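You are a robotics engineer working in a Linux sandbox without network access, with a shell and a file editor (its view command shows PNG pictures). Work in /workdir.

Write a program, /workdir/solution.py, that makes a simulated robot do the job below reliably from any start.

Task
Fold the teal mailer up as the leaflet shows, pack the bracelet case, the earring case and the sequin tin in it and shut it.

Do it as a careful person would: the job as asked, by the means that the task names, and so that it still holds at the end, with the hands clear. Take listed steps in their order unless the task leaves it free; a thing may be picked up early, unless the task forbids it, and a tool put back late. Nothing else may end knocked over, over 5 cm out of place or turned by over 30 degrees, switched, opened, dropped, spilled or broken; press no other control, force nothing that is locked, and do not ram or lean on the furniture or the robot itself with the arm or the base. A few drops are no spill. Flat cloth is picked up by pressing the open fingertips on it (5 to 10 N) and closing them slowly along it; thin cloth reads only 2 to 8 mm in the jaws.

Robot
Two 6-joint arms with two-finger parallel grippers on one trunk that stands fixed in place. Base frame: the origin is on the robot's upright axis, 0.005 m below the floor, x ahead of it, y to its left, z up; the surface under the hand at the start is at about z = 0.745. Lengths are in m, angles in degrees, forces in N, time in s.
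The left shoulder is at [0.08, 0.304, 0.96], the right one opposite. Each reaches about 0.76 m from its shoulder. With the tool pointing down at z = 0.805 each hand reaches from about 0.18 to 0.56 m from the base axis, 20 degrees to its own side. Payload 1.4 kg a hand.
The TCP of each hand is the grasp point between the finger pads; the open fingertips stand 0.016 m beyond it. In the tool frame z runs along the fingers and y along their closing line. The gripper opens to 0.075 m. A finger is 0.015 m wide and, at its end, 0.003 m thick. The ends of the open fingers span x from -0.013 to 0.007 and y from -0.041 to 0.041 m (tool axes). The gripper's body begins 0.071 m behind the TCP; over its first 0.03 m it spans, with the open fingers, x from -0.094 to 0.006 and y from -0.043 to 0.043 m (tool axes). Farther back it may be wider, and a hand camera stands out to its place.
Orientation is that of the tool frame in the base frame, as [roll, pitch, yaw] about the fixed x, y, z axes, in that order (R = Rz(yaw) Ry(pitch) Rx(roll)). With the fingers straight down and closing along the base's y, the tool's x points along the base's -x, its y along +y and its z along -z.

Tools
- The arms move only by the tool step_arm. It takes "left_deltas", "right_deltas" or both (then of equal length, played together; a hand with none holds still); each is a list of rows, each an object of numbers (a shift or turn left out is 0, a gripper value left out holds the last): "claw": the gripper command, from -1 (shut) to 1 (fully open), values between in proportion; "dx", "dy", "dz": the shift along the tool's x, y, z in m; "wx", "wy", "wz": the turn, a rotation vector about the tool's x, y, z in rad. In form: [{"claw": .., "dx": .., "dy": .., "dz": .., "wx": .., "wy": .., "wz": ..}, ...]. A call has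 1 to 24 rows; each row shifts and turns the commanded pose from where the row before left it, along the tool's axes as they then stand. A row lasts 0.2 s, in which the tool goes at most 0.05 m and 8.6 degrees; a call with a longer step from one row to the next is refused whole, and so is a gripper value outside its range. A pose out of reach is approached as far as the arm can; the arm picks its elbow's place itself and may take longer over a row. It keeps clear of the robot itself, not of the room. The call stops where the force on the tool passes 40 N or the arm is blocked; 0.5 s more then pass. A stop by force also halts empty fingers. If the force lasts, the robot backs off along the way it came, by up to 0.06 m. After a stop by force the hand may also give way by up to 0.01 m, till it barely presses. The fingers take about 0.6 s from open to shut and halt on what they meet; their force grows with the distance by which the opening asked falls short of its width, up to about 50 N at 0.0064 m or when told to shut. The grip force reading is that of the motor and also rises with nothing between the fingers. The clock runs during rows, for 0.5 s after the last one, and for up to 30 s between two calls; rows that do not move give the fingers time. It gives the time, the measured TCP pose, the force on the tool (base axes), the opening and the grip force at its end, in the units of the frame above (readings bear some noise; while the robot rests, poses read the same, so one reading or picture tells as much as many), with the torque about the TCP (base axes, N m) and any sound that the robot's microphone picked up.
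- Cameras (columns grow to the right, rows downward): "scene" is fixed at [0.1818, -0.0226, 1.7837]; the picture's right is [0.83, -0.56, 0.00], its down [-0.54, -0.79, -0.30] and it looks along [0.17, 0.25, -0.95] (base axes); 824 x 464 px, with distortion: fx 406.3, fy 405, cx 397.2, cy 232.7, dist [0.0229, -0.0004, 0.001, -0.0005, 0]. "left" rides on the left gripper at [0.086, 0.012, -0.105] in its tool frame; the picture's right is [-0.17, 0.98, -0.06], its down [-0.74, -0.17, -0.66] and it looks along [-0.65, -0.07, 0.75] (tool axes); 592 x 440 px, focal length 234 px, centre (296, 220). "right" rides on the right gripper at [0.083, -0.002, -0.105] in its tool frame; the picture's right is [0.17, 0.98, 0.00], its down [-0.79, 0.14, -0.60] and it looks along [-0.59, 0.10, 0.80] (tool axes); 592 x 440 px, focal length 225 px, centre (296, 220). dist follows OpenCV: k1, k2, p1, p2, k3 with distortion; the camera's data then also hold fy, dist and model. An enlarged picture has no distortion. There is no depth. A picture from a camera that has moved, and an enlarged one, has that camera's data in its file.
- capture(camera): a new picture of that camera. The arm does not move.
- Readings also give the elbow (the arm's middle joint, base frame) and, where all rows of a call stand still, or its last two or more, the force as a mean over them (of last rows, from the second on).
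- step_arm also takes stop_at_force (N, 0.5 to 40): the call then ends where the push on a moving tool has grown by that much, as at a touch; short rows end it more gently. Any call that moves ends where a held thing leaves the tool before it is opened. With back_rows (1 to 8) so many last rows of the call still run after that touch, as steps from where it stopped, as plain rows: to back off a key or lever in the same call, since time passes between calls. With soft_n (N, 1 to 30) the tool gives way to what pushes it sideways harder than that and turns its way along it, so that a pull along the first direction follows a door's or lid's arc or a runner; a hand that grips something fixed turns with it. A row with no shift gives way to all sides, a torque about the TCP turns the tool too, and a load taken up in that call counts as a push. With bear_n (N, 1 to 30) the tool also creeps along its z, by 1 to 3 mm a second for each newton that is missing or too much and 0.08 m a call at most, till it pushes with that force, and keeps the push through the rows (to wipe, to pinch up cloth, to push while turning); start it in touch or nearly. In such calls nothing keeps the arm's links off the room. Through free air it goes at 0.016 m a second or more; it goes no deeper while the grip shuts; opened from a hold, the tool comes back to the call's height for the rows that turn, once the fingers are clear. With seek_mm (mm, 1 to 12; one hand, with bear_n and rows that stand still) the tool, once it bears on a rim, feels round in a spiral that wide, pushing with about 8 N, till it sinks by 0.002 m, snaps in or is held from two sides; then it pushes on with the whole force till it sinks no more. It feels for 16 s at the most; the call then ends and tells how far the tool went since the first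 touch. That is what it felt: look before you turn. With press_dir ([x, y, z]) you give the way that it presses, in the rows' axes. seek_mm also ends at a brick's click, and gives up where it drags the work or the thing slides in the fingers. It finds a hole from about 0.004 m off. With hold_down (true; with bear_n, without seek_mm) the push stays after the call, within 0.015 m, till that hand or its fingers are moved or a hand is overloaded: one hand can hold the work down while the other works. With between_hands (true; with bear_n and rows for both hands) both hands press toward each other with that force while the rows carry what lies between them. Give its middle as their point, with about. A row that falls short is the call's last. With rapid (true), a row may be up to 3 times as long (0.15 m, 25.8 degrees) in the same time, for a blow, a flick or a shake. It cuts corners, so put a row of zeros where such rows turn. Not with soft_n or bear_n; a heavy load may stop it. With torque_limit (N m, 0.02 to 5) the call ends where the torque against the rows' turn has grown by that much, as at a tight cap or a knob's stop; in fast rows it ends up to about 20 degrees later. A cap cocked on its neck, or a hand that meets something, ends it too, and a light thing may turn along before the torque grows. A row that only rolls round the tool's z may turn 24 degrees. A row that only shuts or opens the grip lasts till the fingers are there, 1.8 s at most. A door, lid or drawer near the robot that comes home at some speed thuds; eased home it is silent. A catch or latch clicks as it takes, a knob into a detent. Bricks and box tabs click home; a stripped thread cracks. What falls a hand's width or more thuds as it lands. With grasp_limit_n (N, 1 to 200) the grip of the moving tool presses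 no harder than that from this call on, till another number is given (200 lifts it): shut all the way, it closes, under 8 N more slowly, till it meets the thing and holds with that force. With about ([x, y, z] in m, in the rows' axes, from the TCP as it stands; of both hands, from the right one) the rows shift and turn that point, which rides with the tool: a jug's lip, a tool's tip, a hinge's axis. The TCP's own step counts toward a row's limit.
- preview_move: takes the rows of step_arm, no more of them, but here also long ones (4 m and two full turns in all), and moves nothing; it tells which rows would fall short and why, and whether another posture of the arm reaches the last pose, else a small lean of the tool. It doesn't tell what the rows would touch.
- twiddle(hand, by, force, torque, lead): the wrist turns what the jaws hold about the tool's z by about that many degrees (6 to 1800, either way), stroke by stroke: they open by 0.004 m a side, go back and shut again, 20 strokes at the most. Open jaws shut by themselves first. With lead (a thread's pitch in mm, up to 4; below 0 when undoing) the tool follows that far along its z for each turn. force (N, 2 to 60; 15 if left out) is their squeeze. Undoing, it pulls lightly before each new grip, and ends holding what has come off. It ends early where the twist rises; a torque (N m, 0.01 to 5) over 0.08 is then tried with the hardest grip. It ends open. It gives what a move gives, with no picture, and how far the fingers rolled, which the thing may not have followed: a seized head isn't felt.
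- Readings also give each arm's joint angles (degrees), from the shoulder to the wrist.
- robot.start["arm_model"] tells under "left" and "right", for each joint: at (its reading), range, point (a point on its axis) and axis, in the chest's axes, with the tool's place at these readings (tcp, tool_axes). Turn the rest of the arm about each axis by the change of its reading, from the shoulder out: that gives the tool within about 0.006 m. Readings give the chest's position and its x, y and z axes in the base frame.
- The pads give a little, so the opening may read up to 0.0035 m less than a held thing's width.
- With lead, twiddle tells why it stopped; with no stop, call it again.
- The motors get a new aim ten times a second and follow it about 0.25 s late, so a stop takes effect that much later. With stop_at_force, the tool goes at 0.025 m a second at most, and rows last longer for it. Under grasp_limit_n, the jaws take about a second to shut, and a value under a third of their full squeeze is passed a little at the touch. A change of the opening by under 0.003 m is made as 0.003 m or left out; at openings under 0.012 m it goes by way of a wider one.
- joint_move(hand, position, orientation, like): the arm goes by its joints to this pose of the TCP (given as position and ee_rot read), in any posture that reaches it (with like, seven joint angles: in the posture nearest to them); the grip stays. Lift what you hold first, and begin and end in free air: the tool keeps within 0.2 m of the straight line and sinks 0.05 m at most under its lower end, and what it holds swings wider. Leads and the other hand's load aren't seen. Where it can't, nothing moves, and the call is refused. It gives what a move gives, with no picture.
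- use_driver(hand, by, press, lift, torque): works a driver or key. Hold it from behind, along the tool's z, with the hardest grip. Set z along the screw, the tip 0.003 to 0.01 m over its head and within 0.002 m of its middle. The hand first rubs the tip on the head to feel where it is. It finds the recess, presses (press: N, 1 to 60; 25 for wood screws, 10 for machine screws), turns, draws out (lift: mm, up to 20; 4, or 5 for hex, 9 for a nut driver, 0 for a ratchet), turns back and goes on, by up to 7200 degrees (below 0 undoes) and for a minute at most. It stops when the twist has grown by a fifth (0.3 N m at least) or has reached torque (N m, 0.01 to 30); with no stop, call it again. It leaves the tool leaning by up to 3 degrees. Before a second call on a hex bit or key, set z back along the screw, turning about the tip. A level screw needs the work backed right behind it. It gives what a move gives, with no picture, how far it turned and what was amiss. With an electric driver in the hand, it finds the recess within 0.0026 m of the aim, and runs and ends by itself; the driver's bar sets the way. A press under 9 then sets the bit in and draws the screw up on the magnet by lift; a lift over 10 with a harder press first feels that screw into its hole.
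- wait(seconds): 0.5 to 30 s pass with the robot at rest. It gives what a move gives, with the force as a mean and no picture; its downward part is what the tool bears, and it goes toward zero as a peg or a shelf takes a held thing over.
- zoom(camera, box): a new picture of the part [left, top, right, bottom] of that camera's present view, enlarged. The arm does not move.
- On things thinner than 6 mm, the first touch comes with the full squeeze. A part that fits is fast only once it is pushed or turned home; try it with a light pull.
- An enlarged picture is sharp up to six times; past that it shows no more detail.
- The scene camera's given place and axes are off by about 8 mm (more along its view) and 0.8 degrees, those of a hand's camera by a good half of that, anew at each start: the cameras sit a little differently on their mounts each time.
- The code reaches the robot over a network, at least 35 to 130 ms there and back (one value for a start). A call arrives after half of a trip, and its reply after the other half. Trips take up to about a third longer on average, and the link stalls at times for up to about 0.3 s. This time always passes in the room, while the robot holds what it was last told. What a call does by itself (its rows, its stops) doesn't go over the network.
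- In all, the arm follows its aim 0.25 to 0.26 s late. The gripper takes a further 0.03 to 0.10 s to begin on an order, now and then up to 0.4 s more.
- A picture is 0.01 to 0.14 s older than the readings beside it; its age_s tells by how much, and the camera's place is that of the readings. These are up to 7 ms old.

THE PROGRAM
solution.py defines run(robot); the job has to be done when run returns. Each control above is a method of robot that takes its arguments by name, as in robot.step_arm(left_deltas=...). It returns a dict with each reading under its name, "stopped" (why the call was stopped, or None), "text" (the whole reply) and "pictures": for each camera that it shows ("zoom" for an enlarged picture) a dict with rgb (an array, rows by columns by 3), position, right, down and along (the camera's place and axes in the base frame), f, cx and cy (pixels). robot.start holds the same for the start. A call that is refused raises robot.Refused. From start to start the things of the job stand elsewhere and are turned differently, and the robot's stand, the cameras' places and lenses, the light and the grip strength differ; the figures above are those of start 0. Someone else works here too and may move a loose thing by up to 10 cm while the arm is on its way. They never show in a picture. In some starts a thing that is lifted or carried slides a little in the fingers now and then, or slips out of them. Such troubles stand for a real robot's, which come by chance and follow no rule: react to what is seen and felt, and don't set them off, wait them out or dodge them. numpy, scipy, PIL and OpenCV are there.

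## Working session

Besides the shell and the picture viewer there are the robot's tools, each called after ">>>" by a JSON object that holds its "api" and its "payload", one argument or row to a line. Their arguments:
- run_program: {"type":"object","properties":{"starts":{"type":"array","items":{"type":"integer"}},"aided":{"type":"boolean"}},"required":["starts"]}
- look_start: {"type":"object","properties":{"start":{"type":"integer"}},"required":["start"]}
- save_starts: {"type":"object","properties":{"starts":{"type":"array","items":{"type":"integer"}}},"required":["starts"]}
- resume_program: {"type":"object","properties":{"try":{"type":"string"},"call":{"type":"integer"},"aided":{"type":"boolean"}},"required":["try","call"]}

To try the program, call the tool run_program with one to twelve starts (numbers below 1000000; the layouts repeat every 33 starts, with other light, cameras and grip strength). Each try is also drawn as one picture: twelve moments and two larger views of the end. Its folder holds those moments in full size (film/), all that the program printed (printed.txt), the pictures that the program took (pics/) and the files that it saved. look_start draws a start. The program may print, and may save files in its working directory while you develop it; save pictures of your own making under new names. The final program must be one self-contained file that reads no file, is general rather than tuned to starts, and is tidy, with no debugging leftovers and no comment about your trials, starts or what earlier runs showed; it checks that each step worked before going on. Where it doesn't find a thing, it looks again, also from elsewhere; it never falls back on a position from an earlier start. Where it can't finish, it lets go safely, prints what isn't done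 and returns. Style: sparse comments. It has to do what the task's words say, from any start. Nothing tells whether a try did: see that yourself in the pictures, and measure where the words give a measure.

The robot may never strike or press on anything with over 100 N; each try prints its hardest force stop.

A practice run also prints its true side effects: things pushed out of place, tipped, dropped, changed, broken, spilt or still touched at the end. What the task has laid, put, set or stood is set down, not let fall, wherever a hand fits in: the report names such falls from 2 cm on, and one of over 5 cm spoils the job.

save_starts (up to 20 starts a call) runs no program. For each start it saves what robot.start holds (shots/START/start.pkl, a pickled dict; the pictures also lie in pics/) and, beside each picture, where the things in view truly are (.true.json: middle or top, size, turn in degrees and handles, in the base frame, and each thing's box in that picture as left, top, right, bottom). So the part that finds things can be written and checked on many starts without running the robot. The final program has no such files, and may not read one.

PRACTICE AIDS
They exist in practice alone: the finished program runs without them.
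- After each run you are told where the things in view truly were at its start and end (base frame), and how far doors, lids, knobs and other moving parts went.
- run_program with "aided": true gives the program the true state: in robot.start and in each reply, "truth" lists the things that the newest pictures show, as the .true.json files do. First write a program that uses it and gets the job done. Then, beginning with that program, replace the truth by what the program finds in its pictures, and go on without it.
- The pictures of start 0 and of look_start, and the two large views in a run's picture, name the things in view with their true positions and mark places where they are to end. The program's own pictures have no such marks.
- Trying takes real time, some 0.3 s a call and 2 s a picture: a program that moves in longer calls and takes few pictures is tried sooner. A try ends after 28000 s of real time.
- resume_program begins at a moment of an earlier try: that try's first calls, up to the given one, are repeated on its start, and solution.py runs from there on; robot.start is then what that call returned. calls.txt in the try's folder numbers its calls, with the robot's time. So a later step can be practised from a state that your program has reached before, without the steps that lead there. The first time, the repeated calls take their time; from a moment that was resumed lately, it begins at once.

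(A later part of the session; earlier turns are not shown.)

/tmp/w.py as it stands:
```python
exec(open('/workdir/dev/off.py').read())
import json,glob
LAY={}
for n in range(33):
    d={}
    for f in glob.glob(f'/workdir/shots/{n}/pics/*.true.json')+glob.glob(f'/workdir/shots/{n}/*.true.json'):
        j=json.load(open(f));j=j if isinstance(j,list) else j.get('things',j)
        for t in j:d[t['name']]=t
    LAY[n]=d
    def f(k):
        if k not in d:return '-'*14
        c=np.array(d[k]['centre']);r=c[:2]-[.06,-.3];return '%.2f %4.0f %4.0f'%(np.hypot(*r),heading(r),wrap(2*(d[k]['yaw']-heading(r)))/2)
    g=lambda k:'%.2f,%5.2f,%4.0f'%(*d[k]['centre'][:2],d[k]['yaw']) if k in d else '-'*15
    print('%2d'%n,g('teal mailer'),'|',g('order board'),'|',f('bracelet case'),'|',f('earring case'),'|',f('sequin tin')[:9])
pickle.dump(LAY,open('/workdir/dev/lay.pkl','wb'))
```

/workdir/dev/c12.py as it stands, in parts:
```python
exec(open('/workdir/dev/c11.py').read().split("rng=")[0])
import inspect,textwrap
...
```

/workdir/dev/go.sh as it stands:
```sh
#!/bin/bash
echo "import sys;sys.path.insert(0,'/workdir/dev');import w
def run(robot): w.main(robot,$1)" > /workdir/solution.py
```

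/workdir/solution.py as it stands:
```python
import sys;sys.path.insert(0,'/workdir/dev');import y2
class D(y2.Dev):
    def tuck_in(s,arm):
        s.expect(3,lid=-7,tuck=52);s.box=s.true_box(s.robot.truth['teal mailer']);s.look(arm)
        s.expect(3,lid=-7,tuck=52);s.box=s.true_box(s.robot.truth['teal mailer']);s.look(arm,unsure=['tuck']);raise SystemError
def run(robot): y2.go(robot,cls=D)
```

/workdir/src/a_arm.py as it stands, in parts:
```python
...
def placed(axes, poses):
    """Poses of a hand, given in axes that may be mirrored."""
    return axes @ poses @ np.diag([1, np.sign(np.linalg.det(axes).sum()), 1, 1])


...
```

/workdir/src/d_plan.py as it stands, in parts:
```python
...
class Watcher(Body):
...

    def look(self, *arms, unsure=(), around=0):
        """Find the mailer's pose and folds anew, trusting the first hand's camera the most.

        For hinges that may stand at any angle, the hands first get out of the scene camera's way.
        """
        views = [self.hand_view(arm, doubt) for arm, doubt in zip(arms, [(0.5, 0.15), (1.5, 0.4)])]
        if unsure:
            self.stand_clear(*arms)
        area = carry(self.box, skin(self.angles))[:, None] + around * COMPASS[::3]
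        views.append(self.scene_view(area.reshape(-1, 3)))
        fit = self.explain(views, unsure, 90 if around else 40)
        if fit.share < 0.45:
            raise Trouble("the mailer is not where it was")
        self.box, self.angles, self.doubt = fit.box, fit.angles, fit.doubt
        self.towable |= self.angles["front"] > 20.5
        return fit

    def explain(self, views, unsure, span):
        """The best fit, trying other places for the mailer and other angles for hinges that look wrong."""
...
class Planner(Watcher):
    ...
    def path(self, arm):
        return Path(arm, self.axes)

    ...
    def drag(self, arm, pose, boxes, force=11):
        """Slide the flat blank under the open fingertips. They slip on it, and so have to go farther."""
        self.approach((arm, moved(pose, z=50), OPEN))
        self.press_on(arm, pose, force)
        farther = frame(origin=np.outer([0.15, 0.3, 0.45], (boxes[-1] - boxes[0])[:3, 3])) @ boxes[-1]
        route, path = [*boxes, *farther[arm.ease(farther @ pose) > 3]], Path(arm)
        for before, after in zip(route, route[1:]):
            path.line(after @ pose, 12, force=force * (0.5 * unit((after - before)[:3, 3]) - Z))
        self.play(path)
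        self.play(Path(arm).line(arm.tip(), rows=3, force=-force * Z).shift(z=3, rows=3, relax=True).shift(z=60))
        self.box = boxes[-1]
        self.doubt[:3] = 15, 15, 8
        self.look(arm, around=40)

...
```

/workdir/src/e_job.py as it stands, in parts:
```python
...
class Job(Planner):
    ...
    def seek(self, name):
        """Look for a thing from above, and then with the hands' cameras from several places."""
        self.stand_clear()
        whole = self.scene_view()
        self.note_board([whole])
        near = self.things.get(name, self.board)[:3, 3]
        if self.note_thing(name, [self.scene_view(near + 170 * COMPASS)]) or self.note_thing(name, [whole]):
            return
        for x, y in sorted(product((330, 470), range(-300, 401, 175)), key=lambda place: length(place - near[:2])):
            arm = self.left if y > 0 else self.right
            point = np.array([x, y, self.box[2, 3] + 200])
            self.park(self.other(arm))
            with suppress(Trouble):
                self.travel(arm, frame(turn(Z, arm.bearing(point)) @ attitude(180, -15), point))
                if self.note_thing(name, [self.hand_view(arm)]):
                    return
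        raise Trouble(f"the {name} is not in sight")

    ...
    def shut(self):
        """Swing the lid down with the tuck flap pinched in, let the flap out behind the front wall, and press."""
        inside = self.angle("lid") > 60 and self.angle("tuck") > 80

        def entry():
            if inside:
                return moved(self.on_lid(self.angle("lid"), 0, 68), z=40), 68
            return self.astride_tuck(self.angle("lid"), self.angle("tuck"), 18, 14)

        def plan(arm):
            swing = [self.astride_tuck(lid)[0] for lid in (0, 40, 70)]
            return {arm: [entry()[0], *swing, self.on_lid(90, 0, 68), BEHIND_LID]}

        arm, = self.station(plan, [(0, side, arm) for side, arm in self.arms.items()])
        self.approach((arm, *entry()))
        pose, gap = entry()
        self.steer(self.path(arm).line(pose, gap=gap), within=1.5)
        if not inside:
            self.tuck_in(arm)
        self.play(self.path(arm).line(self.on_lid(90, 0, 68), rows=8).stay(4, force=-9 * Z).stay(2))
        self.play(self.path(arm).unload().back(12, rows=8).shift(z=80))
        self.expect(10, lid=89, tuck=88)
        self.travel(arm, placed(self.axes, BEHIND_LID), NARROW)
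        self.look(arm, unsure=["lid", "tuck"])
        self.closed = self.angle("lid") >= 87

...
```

```bash
cd /workdir && cat > /tmp/e.py <<'E'
import sys;sys.path.insert(0,'/workdir/dev');from ed import *
sub("placed(self.axes, BEHIND_LID), NARROW)","placed(self.axes, BEHIND_LID), 20)")
sub("def look(self, *arms, unsure=(), around=0):","def look(self, *arms, unsure=(), around=0, span=40):")
sub("self.explain(views, unsure, 90 if around else 40)","self.explain(views, unsure, span)")
sub("self.look(arm, around=40)","self.look(arm, around=40, span=90)")
sub('''            with suppress(Trouble):
                self.look(unsure=hinges, around=130)
''','''            for around, span in ((130, 90), (700, 180)):
                with suppress(Trouble):
                    self.look(unsure=hinges, around=around, span=span)
                    break
''')
E
python3 /tmp/e.py; cat runs/143_start355/printed.txt; ls runs/143_start355; grep -n -i "stop" runs/143_start355/calls.txt | cut -c1-400 | head; head -c 600 runs/143_start355/calls.txt; for s in 141_start333 141_start341 143_start362 143_start367 143_start385 143_start388; do head -2 runs/$s/printed.txt | cut -c1-330; done
```

```text
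While trying to lock the left wall: stopped in row 2 (right hand): the force on the tool passed its limit at 67 N (the readings are from after the stop); the commanded pose is now the measured one.
The mailer is packed and shut.
calls.txt
film
film.png
pics
printed.txt
solution.py
1 0.8 s joint_move
2 1.5 s joint_move
3 1.6 s capture
4 2.9 s capture
5 5.9 s step_arm
6 9.5 s step_arm
7 9.6 s capture
8 12.2 s step_arm
9 12.2 s capture
10 14.6 s step_arm
11 14.7 s capture
12 17.1 s step_arm
13 17.2 s capture
14 19.6 s step_arm
15 19.7 s capture
16 19.8 s capture
17 23.0 s step_arm
18 27.4 s step_arm
19 27.5 s capture
20 30.1 s step_arm
21 30.1 s capture
22 32.7 s step_arm
23 32.8 s capture
24 35.2 s step_arm
25 35.3 s capture
26 37.7 s step_arm
27 37.8 s capture
28 37.9 s capture
29 42.9 s step_arm
30 43.0 s capture
31 58.0 s zoom
32 58.9 s capture
33 62.4 s step_arm
34 62While trying to start the front wall: stopped in row 4 (left hand): the force on the tool passed its limit at 40 N (the readings are from after the stop); the commanded pose is now the measured one.
The mailer is packed and shut.
While trying to start the front wall: stopped in row 3 (left hand): the force on the tool passed its limit at 40 N (the readings are from after the stop); the commanded pose is now the measured one.
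While trying to pack the sequin tin: an arm fell short.
While trying to start the front wall: stopped in row 18 (right hand): the force on the tool passed its limit at 40 N (the readings are from after the stop); the commanded pose is now the measured one.
The mailer is packed and shut.
While trying to start the front wall: stopped in row 3 (left hand): the force on the tool passed its limit at 40 N (the readings are from after the stop); the commanded pose is now the measured one.
While trying to lock the left wall: the left hand cannot reach [303.0, 513.0, 815.0].
While trying to start the front wall: stopped in row 3 (left hand): the force on the tool passed its limit at 40 N (the readings are from after the stop); the commanded pose is now the measured one.
The mailer is packed and shut.
While trying to start the front wall: stopped in row 3 (left hand): the force on the tool passed its limit at 40 N (the readings are from after the stop); the commanded pose is now the measured one.
While trying to pack the sequin tin: the sequin tin is not in sight.
```

```bash
cd /workdir && cat dev/y1.py; cat runs/141_start331/printed.txt runs/141_start337/printed.txt | cut -c1-200; bash dev/go.sh "until=3,STOP=False"
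```

```text
import os;os.chdir('/tmp')
import sys;sys.path.insert(0,'/workdir/dev');import w
from w import *
import __main__
job=Job.__new__(Job);n,T,job.__dict__=pickle.load(open('/workdir/runs/144_start367/ck01.pkl','rb'))
s=job
s.box=s.shift@level(341,315,-94,744);s.box[2,3]=job.__dict__['room'].__dict__.get('z',s.box[2,3])
s.angles|={'front':89,'back':88,'lid':-8,'tuck':13,'left front ear':84,'left back ear':83,'right front ear':90,'right back ear':90,'right outer':90,'right top':77,'right inner':102,'left outer':34,'left top':50,'left inner':12}
s.side='left'
print(s.right_limit,s.box[2,3])
def play(path,**k):
    a=path.arm;Q=np.array([r[0] for r in path.rows]);card=cKDTree(carry(s.box,skin(s.angles)))
    H=s.hazard(a,Q,card,0);P=a.tip(Q)[:,:3,3]
    print(a.name,len(Q),'minz',P[:,2].min().round(),'haz max',H.max().round(),'end',H[-1].round(),P[-1],Q[-1])
    if V:
        for q,p,h,e in zip(Q,P,H,a.ease(a.tip(Q))):print(q,p,round(h),round(e))
s.play=play;s.look=lambda *a,**k:None
for seed in range(1):
    V=False
    for a in s.arms.values():a.goal=a.q=a.solve(s.rest(a));a.gap=50
    s.chance=np.random.default_rng(seed);s.inspect(['left outer'])
a=s.right;print('straight at',a.home[2]-a.sense[2]*a.home_shape[2],s.left.home[2]-s.left.sense[2]*s.left.home_shape[2],a.offset,s.left.offset)
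index,ways=NAMES.index('left outer'),np.arange(180,361,15)
aim=carry(fold(s.angles)[index],OUTLINES[index].mean(0))
poses=s.box@frame(turn(Z,ways),aim)@frame(attitude(0,30),(110,0,130));card=cKDTree(carry(s.box,skin(s.angles)))
for a in s.arms.values():print(a.name,s.hazard(a,a.inverse(poses),card,0).round(),a.ease(poses).round())
for tilt in SIDE_TILTS:
    s.stance=attitude(270,0,-tilt)
    for o in(45,36,28):
        P=placed(s.axes,np.array([backed(s.astride(o,95,7)[0],b) for b in (0,55,75)]));print(tilt,o,s.left.ease(P),s.left.inverse(P)[0],P[:,:3,3].round().tolist())
While trying to lock the left wall: the left hand cannot reach [334.0, 448.0, 801.0].
The mailer is packed and shut.
While trying to lock the left wall: the left hand cannot reach [403.0, 431.0, 792.0].
The mailer is packed and shut.
```

>>> {"api": "run_program", "payload": {
  "starts": [333,341,367,385,388,362],
  "aided": true
}}

```text
start 333: the program ran to its end; ended at 127 s after 61 calls; force stops 0; side effects: none; picture: runs/150_start333/film.png
truly, at the start (base frame, m): teal mailer middle [0.441, 0.228, 0.747], turned -104.0 degrees; bracelet case middle [0.57, -0.175, 0.763], turned 155.0 degrees; teal mailer inside top [0.445, 0.227, 0.749], turned -104.0 degrees; earring case middle [0.453, -0.131, 0.763], turned -142.0 degrees; sequin tin middle [0.361, -0.133, 0.763], turned 45.0 degrees; teal mailer front wall middle [0.351, 0.25, 0.747], turned to 0.0 degrees (shut 90.0, open 0.0); teal mailer right front ear middle [0.323, 0.131, 0.747], turned to -0.0 degrees (shut 90.0, open 0.0); teal mailer right outer wall middle [0.41, 0.102, 0.747], turned to 0.0 degrees (shut 90.0, open 0.0); teal mailer right wall top middle [0.402, 0.068, 0.747], turned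 to 0.0 degrees (shut 90.0, open 0.0); teal mailer right inner wall middle [0.394, 0.034, 0.747], turned to 0.0 degrees (shut 90.0, open 0.0); teal mailer left front ear middle [0.38, 0.369, 0.747], turned to -0.0 degrees (shut 90.0, open 0.0); teal mailer back wall middle [0.531, 0.206, 0.747], turned to -0.0 degrees (shut 90.0, open 0.0); teal mailer right back ear middle [0.501, 0.088, 0.747], turned to 0.0 degrees (shut 90.0, open 0.0); teal mailer left outer wall middle [0.471, 0.355, 0.747], turned to 0.0 degrees (shut 90.0, open 0.0); teal mailer left wall top middle [0.479, 0.388, 0.747], turned to 0.0 degrees (shut 90.0, open 0.0); teal mailer left back ear middle [0.559, 0.326, 0.747], turned to 0.0 degrees (shut 90.0, open 0.0)
truly, at the end (base frame, m): teal mailer middle [0.442, 0.228, 0.747], turned -104.0 degrees; bracelet case middle [0.57, -0.175, 0.763], turned 155.0 degrees; teal mailer inside top [0.446, 0.227, 0.749], turned -104.0 degrees; earring case middle [0.453, -0.131, 0.763], turned -142.0 degrees; sequin tin middle [0.361, -0.133, 0.763], turned 45.0 degrees; teal mailer front wall middle [0.354, 0.249, 0.759], turned to 22.6 degrees (shut 90.0, open 0.0); teal mailer right front ear middle [0.327, 0.13, 0.759], turned to 0.0 degrees (shut 90.0, open 0.0); teal mailer right outer wall middle [0.412, 0.102, 0.747], turned to 0.2 degrees (shut 90.0, open 0.0); teal mailer left front ear middle [0.384, 0.368, 0.759], turned to 0.0 degrees (shut 90.0, open 0.0); teal mailer right wall top middle [0.404, 0.068, 0.747], turned to -0.0 degrees (shut 90.0, open 0.0); teal mailer right inner wall middle [0.396, 0.035, 0.747], turned to -0.0 degrees (shut 90.0, open 0.0); teal mailer back wall middle [0.533, 0.206, 0.747], turned to -0.0 degrees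 (shut 90.0, open 0.0); teal mailer left outer wall middle [0.472, 0.355, 0.747], turned to 0.2 degrees (shut 90.0, open 0.0); teal mailer right back ear middle [0.503, 0.088, 0.747], turned to 0.0 degrees (shut 90.0, open 0.0); teal mailer left wall top middle [0.481, 0.389, 0.747], turned to -0.0 degrees (shut 90.0, open 0.0); teal mailer left back ear middle [0.56, 0.326, 0.747], turned to 0.0 degrees (shut 90.0, open 0.0)
truly, parts that move: teal mailer front wall turns from 90 (shut) to 0 (open) degrees: 0 at the start, 0 to 23.4 on the way, 22.6 at the end; teal mailer right front ear turns from 90 (shut) to 0 (open) degrees: -0 at the start, -0 to -0 on the way, 0 at the end; teal mailer right outer wall turns from 90 (shut) to 0 (open) degrees: 0 at the start, 0 to 0.2 on the way, 0.2 at the end; teal mailer right wall top turns from 90 (shut) to 0 (open) degrees: 0 at the start, 0 to 0 on the way, -0 at the end; teal mailer right inner wall turns from 90 (shut) to 0 (open) degrees: 0 at the start, 0 to 0 on the way, -0 at the end; teal mailer left front ear turns from 90 (shut) to 0 (open) degrees: -0 at the start, -0 to -0 on the way, 0 at the end; teal mailer back wall turns from 90 (shut) to 0 (open) degrees: -0 at the start, -0.3 to -0 on the way, -0 at the end; teal mailer right back ear turns from 90 (shut) to 0 (open) degrees: 0 at the start, 0 to 0 on the way, 0 at the end

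start 341: the program ran to its end; ended at 119 s after 60 calls; force stops 0; side effects: none; picture: runs/150_start341/film.png
truly, at the start (base frame, m): teal mailer middle [0.358, 0.213, 0.738], turned -69.0 degrees; bracelet case middle [0.398, -0.19, 0.754], turned 161.0 degrees; teal mailer inside top [0.362, 0.215, 0.74], turned -69.0 degrees; earring case middle [0.323, -0.123, 0.754], turned 38.0 degrees; sequin tin middle [0.265, -0.056, 0.754], turned 96.0 degrees; order board middle [0.338, -0.119, 0.741], turned -131.0 degrees; teal mailer front wall middle [0.272, 0.18, 0.738], turned to 0.0 degrees (shut 90.0, open 0.0); teal mailer right front ear middle [0.317, 0.066, 0.738], turned to -0.0 degrees (shut 90.0, open 0.0); teal mailer right inner wall middle [0.43, 0.027, 0.738], turned to 0.0 degrees (shut 90.0, open 0.0); teal mailer right outer wall middle [0.405, 0.092, 0.738], turned to 0.0 degrees (shut 90.0, open 0.0); teal mailer left front ear middle [0.229, 0.295, 0.738], turned to -0.0 degrees (shut 90.0, open 0.0); teal mailer right wall top middle [0.418, 0.059, 0.738], turned to 0.0 degrees (shut 90.0, open 0.0); teal mailer left outer wall middle [0.312, 0.335, 0.738], turned to 0.0 degrees (shut 90.0, open 0.0); teal mailer back wall middle [0.445, 0.247, 0.738], turned to -0.0 degrees (shut 90.0, open 0.0); teal mailer right back ear middle [0.488, 0.132, 0.738], turned to 0.0 degrees (shut 90.0, open 0.0); teal mailer left wall top middle [0.299, 0.367, 0.738], turned to 0.0 degrees (shut 90.0, open 0.0)
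truly, at the end (base frame, m): teal mailer middle [0.36, 0.214, 0.738], turned -69.0 degrees; bracelet case middle [0.398, -0.19, 0.754], turned 161.0 degrees; teal mailer inside top [0.364, 0.215, 0.74], turned -69.0 degrees; earring case middle [0.323, -0.123, 0.754], turned 38.0 degrees; sequin tin middle [0.265, -0.056, 0.754], turned 96.0 degrees; teal mailer front wall middle [0.278, 0.182, 0.754], turned to 30.7 degrees (shut 90.0, open 0.0); teal mailer left front ear middle [0.234, 0.296, 0.754], turned to 0.0 degrees (shut 90.0, open 0.0); teal mailer left outer wall middle [0.313, 0.335, 0.738], turned to 0.1 degrees (shut 90.0, open 0.0); teal mailer right front ear middle [0.323, 0.068, 0.754], turned to 0.0 degrees (shut 90.0, open 0.0); teal mailer left wall top middle [0.3, 0.368, 0.738], turned to 0.0 degrees (shut 90.0, open 0.0); teal mailer back wall middle [0.447, 0.248, 0.738], turned to -0.0 degrees (shut 90.0, open 0.0); teal mailer left inner wall middle [0.288, 0.4, 0.738], turned to 0.0 degrees (shut 90.0, open 0.0); teal mailer right outer wall middle [0.407, 0.093, 0.738], turned to 0.1 degrees (shut 90.0, open 0.0); teal mailer left back ear middle [0.401, 0.361, 0.738], turned to 0.0 degrees (shut 90.0, open 0.0); teal mailer right wall top middle [0.42, 0.06, 0.738], turned to -0.0 degrees (shut 90.0, open 0.0); teal mailer right back ear middle [0.49, 0.133, 0.738], turned to 0.0 degrees (shut 90.0, open 0.0)
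truly, parts that move: teal mailer front wall turns from 90 (shut) to 0 (open) degrees: 0 at the start, 0 to 30.7 on the way, 30.7 at the end; teal mailer right front ear turns from 90 (shut) to 0 (open) degrees: -0 at the start, -0 to -0 on the way, 0 at the end; teal mailer right inner wall turns from 90 (shut) to 0 (open) degrees: 0 at the start, 0 to 0 on the way, -0 at the end; teal mailer right outer wall turns from 90 (shut) to 0 (open) degrees: 0 at the start, 0 to 0.1 on the way, 0.1 at the end; teal mailer left front ear turns from 90 (shut) to 0 (open) degrees: -0 at the start, -0 to 0.1 on the way, 0 at the end; teal mailer right wall top turns from 90 (shut) to 0 (open) degrees: 0 at the start, 0 to 0 on the way, -0 at the end; teal mailer left outer wall turns from 90 (shut) to 0 (open) degrees: 0 at the start, 0 to 0.1 on the way, 0.1 at the end; teal mailer back wall turns from 90 (shut) to 0 (open) degrees: -0 at the start, -0 to -0 on the way, -0 at the end

start 367: the program ran to its end; ended at 163 s after 77 calls; force stops 0; side effects: none; picture: runs/150_start367/film.png
truly, at the start (base frame, m): teal mailer middle [0.431, 0.388, 0.744], turned -49.0 degrees; bracelet case middle [0.592, -0.025, 0.76], turned -60.0 degrees; teal mailer inside top [0.434, 0.391, 0.746], turned -49.0 degrees; earring case middle [0.513, 0.022, 0.76], turned 76.0 degrees; sequin tin middle [0.443, 0.087, 0.76], turned 46.0 degrees; teal mailer front wall middle [0.361, 0.327, 0.744], turned to 0.0 degrees (shut 90.0, open 0.0); teal mailer left front ear middle [0.281, 0.419, 0.744], turned to -0.0 degrees (shut 90.0, open 0.0); teal mailer right front ear middle [0.443, 0.236, 0.744], turned to -0.0 degrees (shut 90.0, open 0.0); teal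 mailer left outer wall middle [0.345, 0.486, 0.744], turned to 0.0 degrees (shut 90.0, open 0.0); teal mailer right outer wall middle [0.517, 0.291, 0.744], turned to 0.0 degrees (shut 90.0, open 0.0); teal mailer back wall middle [0.501, 0.45, 0.744], turned to -0.0 degrees (shut 90.0, open 0.0); teal mailer left wall top middle [0.322, 0.512, 0.744], turned to 0.0 degrees (shut 90.0, open 0.0); teal mailer right wall top middle [0.54, 0.265, 0.744], turned to 0.0 degrees (shut 90.0, open 0.0); teal mailer left inner wall middle [0.299, 0.538, 0.744], turned to 0.0 degrees (shut 90.0, open 0.0); teal mailer left back ear middle [0.419, 0.541, 0.744], turned to 0.0 degrees (shut 90.0, open 0.0); teal mailer right back ear middle [0.581, 0.357, 0.744], turned to 0.0 degrees (shut 90.0, open 0.0)
truly, at the end (base frame, m): teal mailer middle [0.429, 0.387, 0.744], turned -49.0 degrees; bracelet case middle [0.592, -0.025, 0.76], turned -60.0 degrees; teal mailer inside top [0.432, 0.39, 0.746], turned -49.0 degrees; earring case middle [0.513, 0.022, 0.76], turned 76.0 degrees; sequin tin middle [0.443, 0.087, 0.76], turned 46.0 degrees; teal mailer front wall middle [0.363, 0.33, 0.761], turned to 31.5 degrees (shut 90.0, open 0.0); teal mailer left front ear middle [0.283, 0.422, 0.76], turned to 0.0 degrees (shut 90.0, open 0.0); teal mailer left outer wall middle [0.344, 0.486, 0.745], turned to 0.3 degrees (shut 90.0, open 0.0); teal mailer right front ear middle [0.444, 0.238, 0.76], turned to 0.0 degrees (shut 90.0, open 0.0); teal mailer left wall top middle [0.321, 0.512, 0.745], turned to -0.0 degrees (shut 90.0, open 0.0); teal mailer back wall middle [0.499, 0.449, 0.744], turned to -0.0 degrees (shut 90.0, open 0.0); teal mailer right outer wall middle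 [0.515, 0.289, 0.744], turned to 0.1 degrees (shut 90.0, open 0.0); teal mailer left inner wall middle [0.298, 0.538, 0.745], turned to -0.0 degrees (shut 90.0, open 0.0); teal mailer left back ear middle [0.418, 0.54, 0.744], turned to 0.0 degrees (shut 90.0, open 0.0); teal mailer right wall top middle [0.537, 0.263, 0.745], turned to -0.0 degrees (shut 90.0, open 0.0); teal mailer right back ear middle [0.579, 0.355, 0.744], turned to 0.1 degrees (shut 90.0, open 0.0)
truly, parts that move: teal mailer front wall turns from 90 (shut) to 0 (open) degrees: 0 at the start, 0 to 31.5 on the way, 31.5 at the end; teal mailer left front ear turns from 90 (shut) to 0 (open) degrees: -0 at the start, -0 to -0 on the way, 0 at the end; teal mailer right front ear turns from 90 (shut) to 0 (open) degrees: -0 at the start, -0 to -0 on the way, 0 at the end; teal mailer left outer wall turns from 90 (shut) to 0 (open) degrees: 0 at the start, 0 to 0.3 on the way, 0.3 at the end; teal mailer right outer wall turns from 90 (shut) to 0 (open) degrees: 0 at the start, 0 to 0.2 on the way, 0.1 at the end; teal mailer back wall turns from 90 (shut) to 0 (open) degrees: -0 at the start, -0.1 to -0 on the way, -0 at the end; teal mailer left wall top turns from 90 (shut) to 0 (open) degrees: 0 at the start, 0 to 0 on the way, -0 at the end; teal mailer right wall top turns from 90 (shut) to 0 (open) degrees: 0 at the start, 0 to 0 on the way, -0 at the end

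start 385: the program ran to its end; ended at 124 s after 61 calls; force stops 0; side effects: none; picture: runs/150_start385/film.png
truly, at the start (base frame, m): teal mailer middle [0.428, 0.252, 0.741], turned -101.0 degrees; bracelet case middle [0.55, -0.058, 0.757], turned 6.0 degrees; teal mailer inside top [0.432, 0.252, 0.743], turned -101.0 degrees; earring case middle [0.449, -0.055, 0.757], turned 164.0 degrees; sequin tin middle [0.362, -0.089, 0.757], turned 165.0 degrees; teal mailer front wall middle [0.337, 0.269, 0.741], turned to 0.0 degrees (shut 90.0, open 0.0); teal mailer right front ear middle [0.316, 0.149, 0.741], turned to -0.0 degrees (shut 90.0, open 0.0); teal mailer right outer wall middle [0.404, 0.124, 0.741], turned to 0.0 degrees (shut 90.0, open 0.0); teal mailer right inner wall middle [0.392, 0.056, 0.741], turned to 0.0 degrees (shut 90.0, open 0.0); teal mailer right wall top middle [0.398, 0.09, 0.741], turned to 0.0 degrees (shut 90.0, open 0.0); teal mailer left front ear middle [0.36, 0.389, 0.741], turned to -0.0 degrees (shut 90.0, open 0.0); order board middle [0.484, -0.078, 0.744], turned -92.0 degrees; teal mailer back wall middle [0.52, 0.235, 0.741], turned to -0.0 degrees (shut 90.0, open 0.0); teal mailer left outer wall middle [0.452, 0.38, 0.741], turned to 0.0 degrees (shut 90.0, open 0.0); teal mailer right back ear middle [0.496, 0.115, 0.741], turned to 0.0 degrees (shut 90.0, open 0.0); teal mailer left wall top middle [0.458, 0.414, 0.741], turned to 0.0 degrees (shut 90.0, open 0.0)
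truly, at the end (base frame, m): teal mailer middle [0.43, 0.252, 0.741], turned -101.0 degrees; bracelet case middle [0.55, -0.058, 0.757], turned 6.0 degrees; teal mailer inside top [0.434, 0.251, 0.743], turned -101.0 degrees; earring case middle [0.449, -0.055, 0.757], turned 164.0 degrees; sequin tin middle [0.362, -0.089, 0.757], turned 165.0 degrees; teal mailer front wall middle [0.341, 0.269, 0.753], turned to 21.3 degrees (shut 90.0, open 0.0); teal mailer right front ear middle [0.319, 0.148, 0.752], turned to 0.0 degrees (shut 90.0, open 0.0); teal mailer right outer wall middle [0.406, 0.124, 0.741], turned to 0.2 degrees (shut 90.0, open 0.0); teal mailer left front ear middle [0.365, 0.389, 0.752], turned to 0.0 degrees (shut 90.0, open 0.0); teal mailer right wall top middle [0.399, 0.09, 0.741], turned to -0.0 degrees (shut 90.0, open 0.0); teal mailer right inner wall middle [0.393, 0.056, 0.742], turned to -0.0 degrees (shut 90.0, open 0.0); teal mailer back wall middle [0.522, 0.234, 0.741], turned to -0.0 degrees (shut 90.0, open 0.0); teal mailer left outer wall middle [0.454, 0.379, 0.741], turned to 0.1 degrees (shut 90.0, open 0.0); teal mailer right back ear middle [0.497, 0.114, 0.741], turned to 0.0 degrees (shut 90.0, open 0.0); teal mailer left wall top middle [0.461, 0.414, 0.741], turned to -0.0 degrees (shut 90.0, open 0.0); teal mailer left back ear middle [0.543, 0.355, 0.741], turned to 0.0 degrees (shut 90.0, open 0.0)
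truly, parts that move: teal mailer front wall turns from 90 (shut) to 0 (open) degrees: 0 at the start, 0 to 21.3 on the way, 21.3 at the end; teal mailer right front ear turns from 90 (shut) to 0 (open) degrees: -0 at the start, -0 to -0 on the way, 0 at the end; teal mailer right outer wall turns from 90 (shut) to 0 (open) degrees: 0 at the start, 0 to 0.2 on the way, 0.2 at the end; teal mailer right inner wall turns from 90 (shut) to 0 (open) degrees: 0 at the start, 0 to 0 on the way, -0 at the end; teal mailer right wall top turns from 90 (shut) to 0 (open) degrees: 0 at the start, 0 to 0 on the way, -0 at the end; teal mailer left front ear turns from 90 (shut) to 0 (open) degrees: -0 at the start, -0 to -0 on the way, 0 at the end; teal mailer back wall turns from 90 (shut) to 0 (open) degrees: -0 at the start, -0.4 to -0 on the way, -0 at the end; teal mailer left outer wall turns from 90 (shut) to 0 (open) degrees: 0 at the start, 0 to 0.1 on the way, 0.1 at the end

start 388: the program ran to its end; ended at 96 s after 50 calls; force stops 0; side effects: none; picture: runs/150_start388/film.png
truly, at the start (base frame, m): teal mailer middle [0.413, 0.279, 0.748], turned -125.0 degrees; bracelet case middle [0.558, -0.04, 0.764], turned -39.0 degrees; teal mailer inside top [0.416, 0.276, 0.75], turned -125.0 degrees; earring case middle [0.465, -0.018, 0.764], turned 59.0 degrees; sequin tin middle [0.369, -0.036, 0.764], turned 58.0 degrees; teal mailer right front ear middle [0.267, 0.232, 0.748], turned to -0.0 degrees (shut 90.0, open 0.0); teal mailer front wall middle [0.337, 0.333, 0.748], turned to 0.0 degrees (shut 90.0, open 0.0); teal mailer right outer wall middle [0.338, 0.173, 0.748], turned to 0.0 degrees (shut 90.0, open 0.0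); teal mailer right wall top middle [0.317, 0.144, 0.748], turned to 0.0 degrees (shut 90.0, open 0.0); teal mailer right inner wall middle [0.297, 0.117, 0.748], turned to 0.0 degrees (shut 90.0, open 0.0); teal mailer right back ear middle [0.417, 0.126, 0.748], turned to 0.0 degrees (shut 90.0, open 0.0); teal mailer back wall middle [0.489, 0.225, 0.748], turned to -0.0 degrees (shut 90.0, open 0.0); teal mailer left front ear middle [0.409, 0.432, 0.748], turned to -0.0 degrees (shut 90.0, open 0.0); teal mailer left outer wall middle [0.488, 0.385, 0.748], turned to 0.0 degrees (shut 90.0, open 0.0); order board middle [0.478, -0.032, 0.751], turned -96.0 degrees; teal mailer left wall top middle [0.509, 0.413, 0.748], turned to 0.0 degrees (shut 90.0, open 0.0)
truly, at the end (base frame, m): teal mailer middle [0.413, 0.278, 0.748], turned -126.0 degrees; bracelet case middle [0.558, -0.04, 0.764], turned -39.0 degrees; teal mailer inside top [0.416, 0.276, 0.75], turned -126.0 degrees; earring case middle [0.465, -0.018, 0.764], turned 59.0 degrees; sequin tin middle [0.369, -0.036, 0.764], turned 58.0 degrees; teal mailer front wall middle [0.339, 0.331, 0.759], turned to 20.6 degrees (shut 90.0, open 0.0); teal mailer right front ear middle [0.269, 0.231, 0.759], turned to 0.0 degrees (shut 90.0, open 0.0); teal mailer right outer wall middle [0.337, 0.173, 0.748], turned to 0.1 degrees (shut 90.0, open 0.0); teal mailer left front ear middle [0.411, 0.43, 0.759], turned to 0.0 degrees (shut 90.0, open 0.0); teal mailer right wall top middle [0.317, 0.144, 0.748], turned to -0.0 degrees (shut 90.0, open 0.0); teal mailer right inner wall middle [0.297, 0.116, 0.748], turned to -0.0 degrees (shut 90.0, open 0.0); teal mailer back wall middle [0.489, 0.224,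 0.748], turned to -0.0 degrees (shut 90.0, open 0.0); teal mailer left outer wall middle [0.488, 0.384, 0.748], turned to 0.1 degrees (shut 90.0, open 0.0); teal mailer right back ear middle [0.416, 0.125, 0.748], turned to 0.1 degrees (shut 90.0, open 0.0); teal mailer left wall top middle [0.509, 0.412, 0.748], turned to -0.0 degrees (shut 90.0, open 0.0); teal mailer left back ear middle [0.559, 0.325, 0.748], turned to 0.0 degrees (shut 90.0, open 0.0)
truly, parts that move: teal mailer right front ear turns from 90 (shut) to 0 (open) degrees: -0 at the start, -0 to -0 on the way, 0 at the end; teal mailer front wall turns from 90 (shut) to 0 (open) degrees: 0 at the start, 0 to 20.6 on the way, 20.6 at the end; teal mailer right outer wall turns from 90 (shut) to 0 (open) degrees: 0 at the start, 0 to 0.1 on the way, 0.1 at the end; teal mailer right wall top turns from 90 (shut) to 0 (open) degrees: 0 at the start, 0 to 0 on the way, -0 at the end; teal mailer right inner wall turns from 90 (shut) to 0 (open) degrees: 0 at the start, 0 to 0 on the way, -0 at the end; teal mailer right back ear turns from 90 (shut) to 0 (open) degrees: 0 at the start, 0 to 0.1 on the way, 0.1 at the end; teal mailer back wall turns from 90 (shut) to 0 (open) degrees: -0 at the start, -0 to -0 on the way, -0 at the end; teal mailer left front ear turns from 90 (shut) to 0 (open) degrees: -0 at the start, -0 to -0 on the way, 0 at the end

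start 362: the program ran to its end; ended at 118 s after 60 calls; force stops 0; side effects: none; picture: runs/150_start362/film.png
truly, at the start (base frame, m): teal mailer middle [0.434, -0.034, 0.744], turned -84.0 degrees; bracelet case middle [0.372, -0.341, 0.76], turned -158.0 degrees; teal mailer inside top [0.438, -0.033, 0.745], turned -84.0 degrees; earring case middle [0.472, -0.32, 0.76], turned 134.0 degrees; sequin tin middle [0.552, -0.334, 0.76], turned 106.0 degrees; teal mailer front wall middle [0.341, -0.044, 0.744], turned to 0.0 degrees (shut 90.0, open 0.0); teal mailer left front ear middle [0.329, 0.078, 0.744], turned to -0.0 degrees (shut 90.0, open 0.0); teal mailer right front ear middle [0.356, -0.165, 0.744], turned to -0.0 degrees (shut 90.0, open 0.0); order board middle [0.436, -0.33, 0.747], turned 94.0 degrees; teal mailer left outer wall middle [0.419, 0.096, 0.744], turned to 0.0 degrees (shut 90.0, open 0.0); teal mailer left wall top middle [0.416, 0.13, 0.744], turned to 0.0 degrees (shut 90.0, open 0.0); teal mailer right outer wall middle [0.448, -0.163, 0.744], turned to 0.0 degrees (shut 90.0, open 0.0); teal mailer left inner wall middle [0.412, 0.164, 0.744], turned to 0.0 degrees (shut 90.0, open 0.0); teal mailer right inner wall middle [0.455, -0.232, 0.744], turned to 0.0 degrees (shut 90.0, open 0.0); teal mailer right wall top middle [0.452, -0.198, 0.744], turned to 0.0 degrees (shut 90.0, open 0.0); teal mailer back wall middle [0.526, -0.024, 0.744], turned to -0.0 degrees (shut 90.0, open 0.0)
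truly, at the end (base frame, m): teal mailer middle [0.431, -0.034, 0.744], turned -83.0 degrees; bracelet case middle [0.372, -0.341, 0.76], turned -158.0 degrees; teal mailer inside top [0.435, -0.033, 0.745], turned -83.0 degrees; earring case middle [0.472, -0.32, 0.76], turned 134.0 degrees; sequin tin middle [0.552, -0.334, 0.76], turned 106.0 degrees; teal mailer front wall middle [0.342, -0.044, 0.758], turned to 27.0 degrees (shut 90.0, open 0.0); teal mailer right front ear middle [0.357, -0.166, 0.757], turned to 0.0 degrees (shut 90.0, open 0.0); teal mailer right outer wall middle [0.446, -0.163, 0.744], turned to 0.0 degrees (shut 90.0, open 0.0); teal mailer left front ear middle [0.329, 0.077, 0.757], turned to 0.0 degrees (shut 90.0, open 0.0); teal mailer right wall top middle [0.45, -0.198, 0.744], turned to -0.0 degrees (shut 90.0, open 0.0); teal mailer right inner wall middle [0.454, -0.232, 0.744], turned to -0.0 degrees (shut 90.0, open 0.0); teal mailer back wall middle [0.523, -0.023, 0.744], turned to -0.0 degrees (shut 90.0, open 0.0); teal mailer left outer wall middle [0.416, 0.095, 0.744], turned to 0.0 degrees (shut 90.0, open 0.0); teal mailer right back ear middle [0.536, -0.145, 0.744], turned to 0.0 degrees (shut 90.0, open 0.0); teal mailer left wall top middle [0.411, 0.13, 0.744], turned to -0.0 degrees (shut 90.0, open 0.0); teal mailer left back ear middle [0.507, 0.098, 0.744], turned to 0.0 degrees (shut 90.0, open 0.0)
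truly, parts that move: teal mailer front wall turns from 90 (shut) to 0 (open) degrees: 0 at the start, 0 to 27 on the way, 27 at the end; teal mailer left front ear turns from 90 (shut) to 0 (open) degrees: -0 at the start, -0 to -0 on the way, 0 at the end; teal mailer right front ear turns from 90 (shut) to 0 (open) degrees: -0 at the start, -0 to -0 on the way, 0 at the end; teal mailer left outer wall turns from 90 (shut) to 0 (open) degrees: 0 at the start, 0 to 0.1 on the way, 0 at the end; teal mailer left wall top turns from 90 (shut) to 0 (open) degrees: 0 at the start, 0 to 0 on the way, -0 at the end; teal mailer right outer wall turns from 90 (shut) to 0 (open) degrees: 0 at the start, 0 to 0.1 on the way, 0 at the end; teal mailer left inner wall turns from 90 (shut) to 0 (open) degrees: 0 at the start, 0 to 0 on the way, 0 at the end; teal mailer right inner wall turns from 90 (shut) to 0 (open) degrees: 0 at the start, 0 to 0 on the way, -0 at the end
```

```bash
cd /workdir && for d in runs/150_*; do echo $d; grep -v "^\[\|box \[" $d/log.txt | cut -c1-150; python3 - $d <<'E'
import json,sys,numpy as np
for l in open(sys.argv[1]+'/joints.txt'):
    r=json.loads(l)
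    if r[2] in('catch_edge','lift_flap') and np.linalg.norm(r[-1])>25:print('    ',r[0],r[2],r[-1],round(np.linalg.norm(r[-1])),end='')
print()
E
done
```

```text
runs/150_start333
  cal 10 [0.5 0.6 0.7] [-0.5 -0.7  0.3  0.2 -1.   3.2] [ 4.6  2.4 -5.7] [ 0.6 -0.4 -0.1 -2.4  2.8  0. ] [ 3.6 -1.5 -0.5]
  box err [-0.4  0.9 -3.2] 0.01 [0.746, 0.749]
  station 15 r l,-90,-35,38
  #35 441,228,747 y-104 |469,0.98 e-0,0,0
   probe -4.0: +-0.6 f7 dz1.3 Fz27
   probe -2.8: +5.0 f14 dz1.7 Fz25
  #46 442,228,747 y-103 F=14 |448,0.99 e-1,0,-0
  station 17 r l,90,35,38
    crowd,strain,risk [ 0 10  0]  l: ease1@[2]
  #50 442,228,747 y-103 F=14 |519,0.96 e0,-0,-0
   probe -4.0: +-1.7 f5 dz1.5 Fz29
   probe -2.8: +3.4 f9 dz1.8 Fz25
  #61 442,228,747 y-104 F=23 |510,0.97 e-1,0,0 Lbe-4
DONE #61 t=126 real=185
     39 catch_edge [1.7, -1.3, 27.9] 28     40 catch_edge [-1.3, -1.9, 27.4] 27     41 catch_edge [1.8, -0.7, 28.3] 28     42 catch_edge [-3.8, 0.3, 24.9] 25     54 catch_edge [1.3, -0.4, 28.5] 29     55 catch_edge [-1.4, 1.7, 29.2] 29     56 catch_edge [2.5, 0.4, 27.6] 28     57 catch_edge [-0.8, 0.6, 25.2] 25
runs/150_start341
  cal 10 [0.5 0.7 0.6] [-0.5 -0.4  0.  -3.6 -0.8 -5.7] [-4.2 -1.1  7.8] [-0.1 -0.6 -0.2 -0.3  0.3 -2.7] [-0.5  1.1  4.3]
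  box err [ 0.1  1.7 -1.6] -0.08 [0.737, 0.74]
  station 7 r l,-90,35,38
  #35 358,213,738 y-69 |450,0.99 e2,-0,0
   probe -4.0: +-1.3 f3 dz2.3 Fz28
   probe -2.8: +6.5 f12 dz1.9 Fz22
  #46 361,214,738 y-69 F=17 |432,0.98 e1,-2,0
  station 5 r l,-90,-35,45
  #49 361,214,738 y-69 F=17 |433,0.99 e1,-1,0
   probe -4.0: +-0.3 f6 dz2.3 Fz28
   probe -2.8: +7.6 f9 dz1.8 Fz22
  #60 360,214,738 y-69 F=31 |429,1.00 e1,-2,0
DONE #60 t=118 real=180
     39 catch_edge [3.0, 1.2, 26.7] 27     40 catch_edge [0.3, 0.2, 27.9] 28     41 catch_edge [2.7, 2.1, 26.9] 27     53 catch_edge [1.9, 2.2, 29.1] 29     54 catch_edge [-1.2, -1.4, 28.1] 28     55 catch_edge [2.2, 1.8, 28.4] 29
runs/150_start362
  cal 10 [0.8 0.8 0.6] [ 0.3 -0.6  0.2  0.2  1.8  2. ] [-4.  -0.3 -1.5] [ 0.1 -0.8  0.4  4.1 -0.6  4.4] [ 2.7 -0.2 -6.3]
  box err [ 0.2  0.4 -4.4] -0.19 [0.742, 0.745]
  station 19 r r,-90,35,38
    crowd,strain,risk [ 0 11  0]  r: ease1@[0]
  #35 434,-34,744 y-84 |479,0.99 e-1,-1,0
   probe -4.0: +-1.2 f7 dz0.5 Fz27
   probe -2.8: +6.8 f14 dz0.7 Fz23
  #46 434,-33,744 y-83 F=17 |469,0.99 e-1,-1,-0
  station 19 r r,-90,35,38
  #49 434,-33,744 y-83 F=17 |465,0.99 e-1,-2,-0
   probe -4.0: +-1.2 f5 dz1.0 Fz25
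   probe -2.8: +10.3 f9 dz0.7 Fz23
  #60 431,-34,744 y-83 F=27 |454,0.99 e-1,-1,-0 Lfe+4 Lbe+5
DONE #60 t=118 real=180
     39 catch_edge [3.1, 1.5, 25.8] 26     40 catch_edge [-0.7, 1.2, 27.4] 27     41 catch_edge [1.4, 0.5, 25.8] 26     53 catch_edge [1.0, 1.0, 25.6] 26     54 catch_edge [-0.2, 0.9, 25.1] 25     55 catch_edge [2.9, 0.0, 25.4] 26
runs/150_start367
  cal 9 [0.4 0.8 0.5] [ 0.2 -1.   0.4  2.7 -0.6  0.2] [ 5.4 -6.1 -3.1] [ 0.2  0.4 -0.1 -2.6  2.1  1.2] [  0.1   0.7 -11.9]
  box err [-1.   1.1 -0.3] -0.17 [0.743, 0.746]
  station 7 r l,-90,-35,38
  #37 431,388,744 y-49 |482,0.97 e3,-0,0
   probe -4.0: +-0.5 f2 dz1.7 Fz23
   probe -2.8: +5.5 f11 dz1.8 Fz19
  #48 430,387,744 y-49 F=8 |488,0.98 e1,-1,0
  station 8 r l,-90,35,38
  #51 430,387,744 y-49 F=8 |480,0.99 e2,-1,0
   probe -4.0: +-2.5 f3 dz1.7 Fz22
   probe -2.8: +6.4 f10 dz1.5 Fz19
  #62 431,388,744 y-49 F=19 |478,0.99 e2,-2,0
  station 8 r l,90,-35,45
  #66 431,388,744 y-49 F=19 |458,0.98 e0,0,0
   probe -4.0: +-0.3 f2 dz2.1 Fz23
   probe -2.8: +9.8 f9 dz1.7 Fz18
  #77 429,387,744 y-49 F=32 |450,0.99 e1,-1,-0
DONE #77 t=163 real=241

runs/150_start385
  cal 10 [0.5 0.7 0.6] [-0.1 -0.6  0.1 -1.4  0.2 -2. ] [-0.8 -4.4 -2.2] [-0.1 -0.7  0.   0.4  0.1  1.5] [ 1.   4.1 -0.8]
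  box err [-0.5  0.3 -2.8] -0.04 [0.74, 0.743]
  station 11 r l,-90,-35,38
  #35 428,252,741 y-101 |442,0.99 e1,0,0
   probe -4.0: +-1.1 f6 dz1.5 Fz29
   probe -2.8: +4.2 f12 dz2.0 Fz24
  #46 430,251,741 y-101 F=14 |437,0.99 e-1,-1,1
  station 12 r l,90,35,38
  #50 430,251,741 y-101 F=14 |442,0.98 e-0,-0,1
   probe -4.0: +-1.7 f5 dz1.9 Fz28
   probe -2.8: +3.9 f10 dz1.9 Fz26
  #61 430,252,741 y-101 F=21 |444,0.97 e0,-1,0
DONE #61 t=124 real=181
     39 catch_edge [1.1, -0.5, 27.7] 28     40 catch_edge [-0.6, -1.2, 28.8] 29     41 catch_edge [1.1, -0.4, 27.6] 28     54 catch_edge [1.6, -0.9, 28.0] 28     55 catch_edge [-1.2, 1.0, 28.5] 29     56 catch_edge [2.4, -0.6, 27.9] 28     57 catch_edge [-1.2, 1.2, 26.5] 27
runs/150_start388
  cal 10 [0.4 0.5 0.4] [-0.3 -1.   0.3  1.4 -0.6 -0.2] [ 1.4  1.4 -1.6] [-0.2 -0.3 -0.1  1.5 -0.6  4.6] [ 5.1 -0.5 -3.5]
  box err [-1.   0.4 -3.6] 0.11 [0.747, 0.75]
  station 5 r l,90,35,45
  #35 413,279,748 y-125 |511,0.99 e1,1,-1
   probe -4.0: +-2.0 f6 dz1.9 Fz27
   probe -2.8: +-0.1 f14 dz2.1 Fz26
   probe -1.6: +10.2 f10 dz1.8 Fz21
  #50 413,278,748 y-126 F=21 |497,0.99 e0,-1,0
DONE #50 t=96 real=145
     39 catch_edge [1.2, -1.6, 27.5] 28     40 catch_edge [-0.2, 1.5, 26.6] 27     41 catch_edge [-3.3, 2.9, 27.6] 28     43 catch_edge [1.1, -1.3, 25.8] 26     44 catch_edge [-0.2, 0.8, 25.5] 26     45 catch_edge [3.2, -1.7, 25.8] 26
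```

```bash
cd /workdir && for s in 141_start333 141_start341 143_start362 143_start367 143_start385 143_start388; do echo $s $(sed -n 33,100p runs/$s/calls.txt | awk '{printf "%s:%s(%.1f) ",$1,substr($4,1,1),$2-p; p=$2; if($4=="joint_move")exit}'); done; echo; sed -n 33,100p runs/150_start333/calls.txt | awk '{printf "%s:%s(%.1f) ",$1,substr($4,1,1),$2-p; p=$2}'; echo; grep -n joint_move runs/143_start355/calls.txt
```

```text
141_start333 33:s(72.3) 34:c(0.1) 35:z(0.1) 36:s(1.8) 37:s(0.7) 38:s(2.4) 39:s(1.8) 40:j(0.8)
141_start341 33:s(65.5) 34:s(4.2) 35:c(0.1) 36:z(0.2) 37:s(1.7) 38:s(0.9) 39:s(0.8) 40:s(2.4) 41:s(1.8) 42:j(0.9)
143_start362 33:s(66.1) 34:c(0.1) 35:z(0.0) 36:s(1.9) 37:s(0.8) 38:s(0.7) 39:s(2.4) 40:s(2.4) 41:s(1.4) 42:s(6.3) 43:s(4.2) 44:j(0.7)
143_start367 33:s(63.3) 34:c(0.1) 35:z(0.1) 36:s(1.8) 37:s(2.4) 38:s(1.5) 39:j(0.8)
143_start385 33:s(65.7) 34:c(0.1) 35:z(0.0) 36:s(1.7) 37:s(0.7) 38:s(0.8) 39:s(2.3) 40:s(2.2) 41:s(1.5) 42:s(6.4) 43:s(5.2) 44:s(2.1) 45:c(0.1) 46:z(0.0) 47:s(8.5) 48:s(1.1) 49:c(0.0) 50:z(0.1) 51:s(1.6) 52:s(0.8) 53:s(0.7) 54:s(2.4) 55:s(1.8) 56:j(0.8)
143_start388 33:s(61.6) 34:c(0.0) 35:z(0.1) 36:s(1.7) 37:s(0.7) 38:s(2.4) 39:s(1.5) 40:j(0.8)

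33:s(69.0) 34:c(0.0) 35:z(0.1) 36:s(1.7) 37:s(0.8) 38:s(0.8) 39:s(2.4) 40:s(2.2) 41:s(1.4) 42:s(6.4) 43:s(5.3) 44:s(2.2) 45:c(0.1) 46:z(0.1) 47:s(8.6) 48:s(1.2) 49:c(0.0) 50:z(0.2) 51:s(1.7) 52:s(0.8) 53:s(0.8) 54:s(2.4) 55:s(2.8) 56:s(1.4) 57:s(6.4) 58:s(5.3) 59:s(2.2) 60:c(0.1) 61:z(0.1) 
1:1 0.8 s joint_move
2:2 1.5 s joint_move
529:529 981.1 s joint_move
530:530 981.9 s joint_move
```

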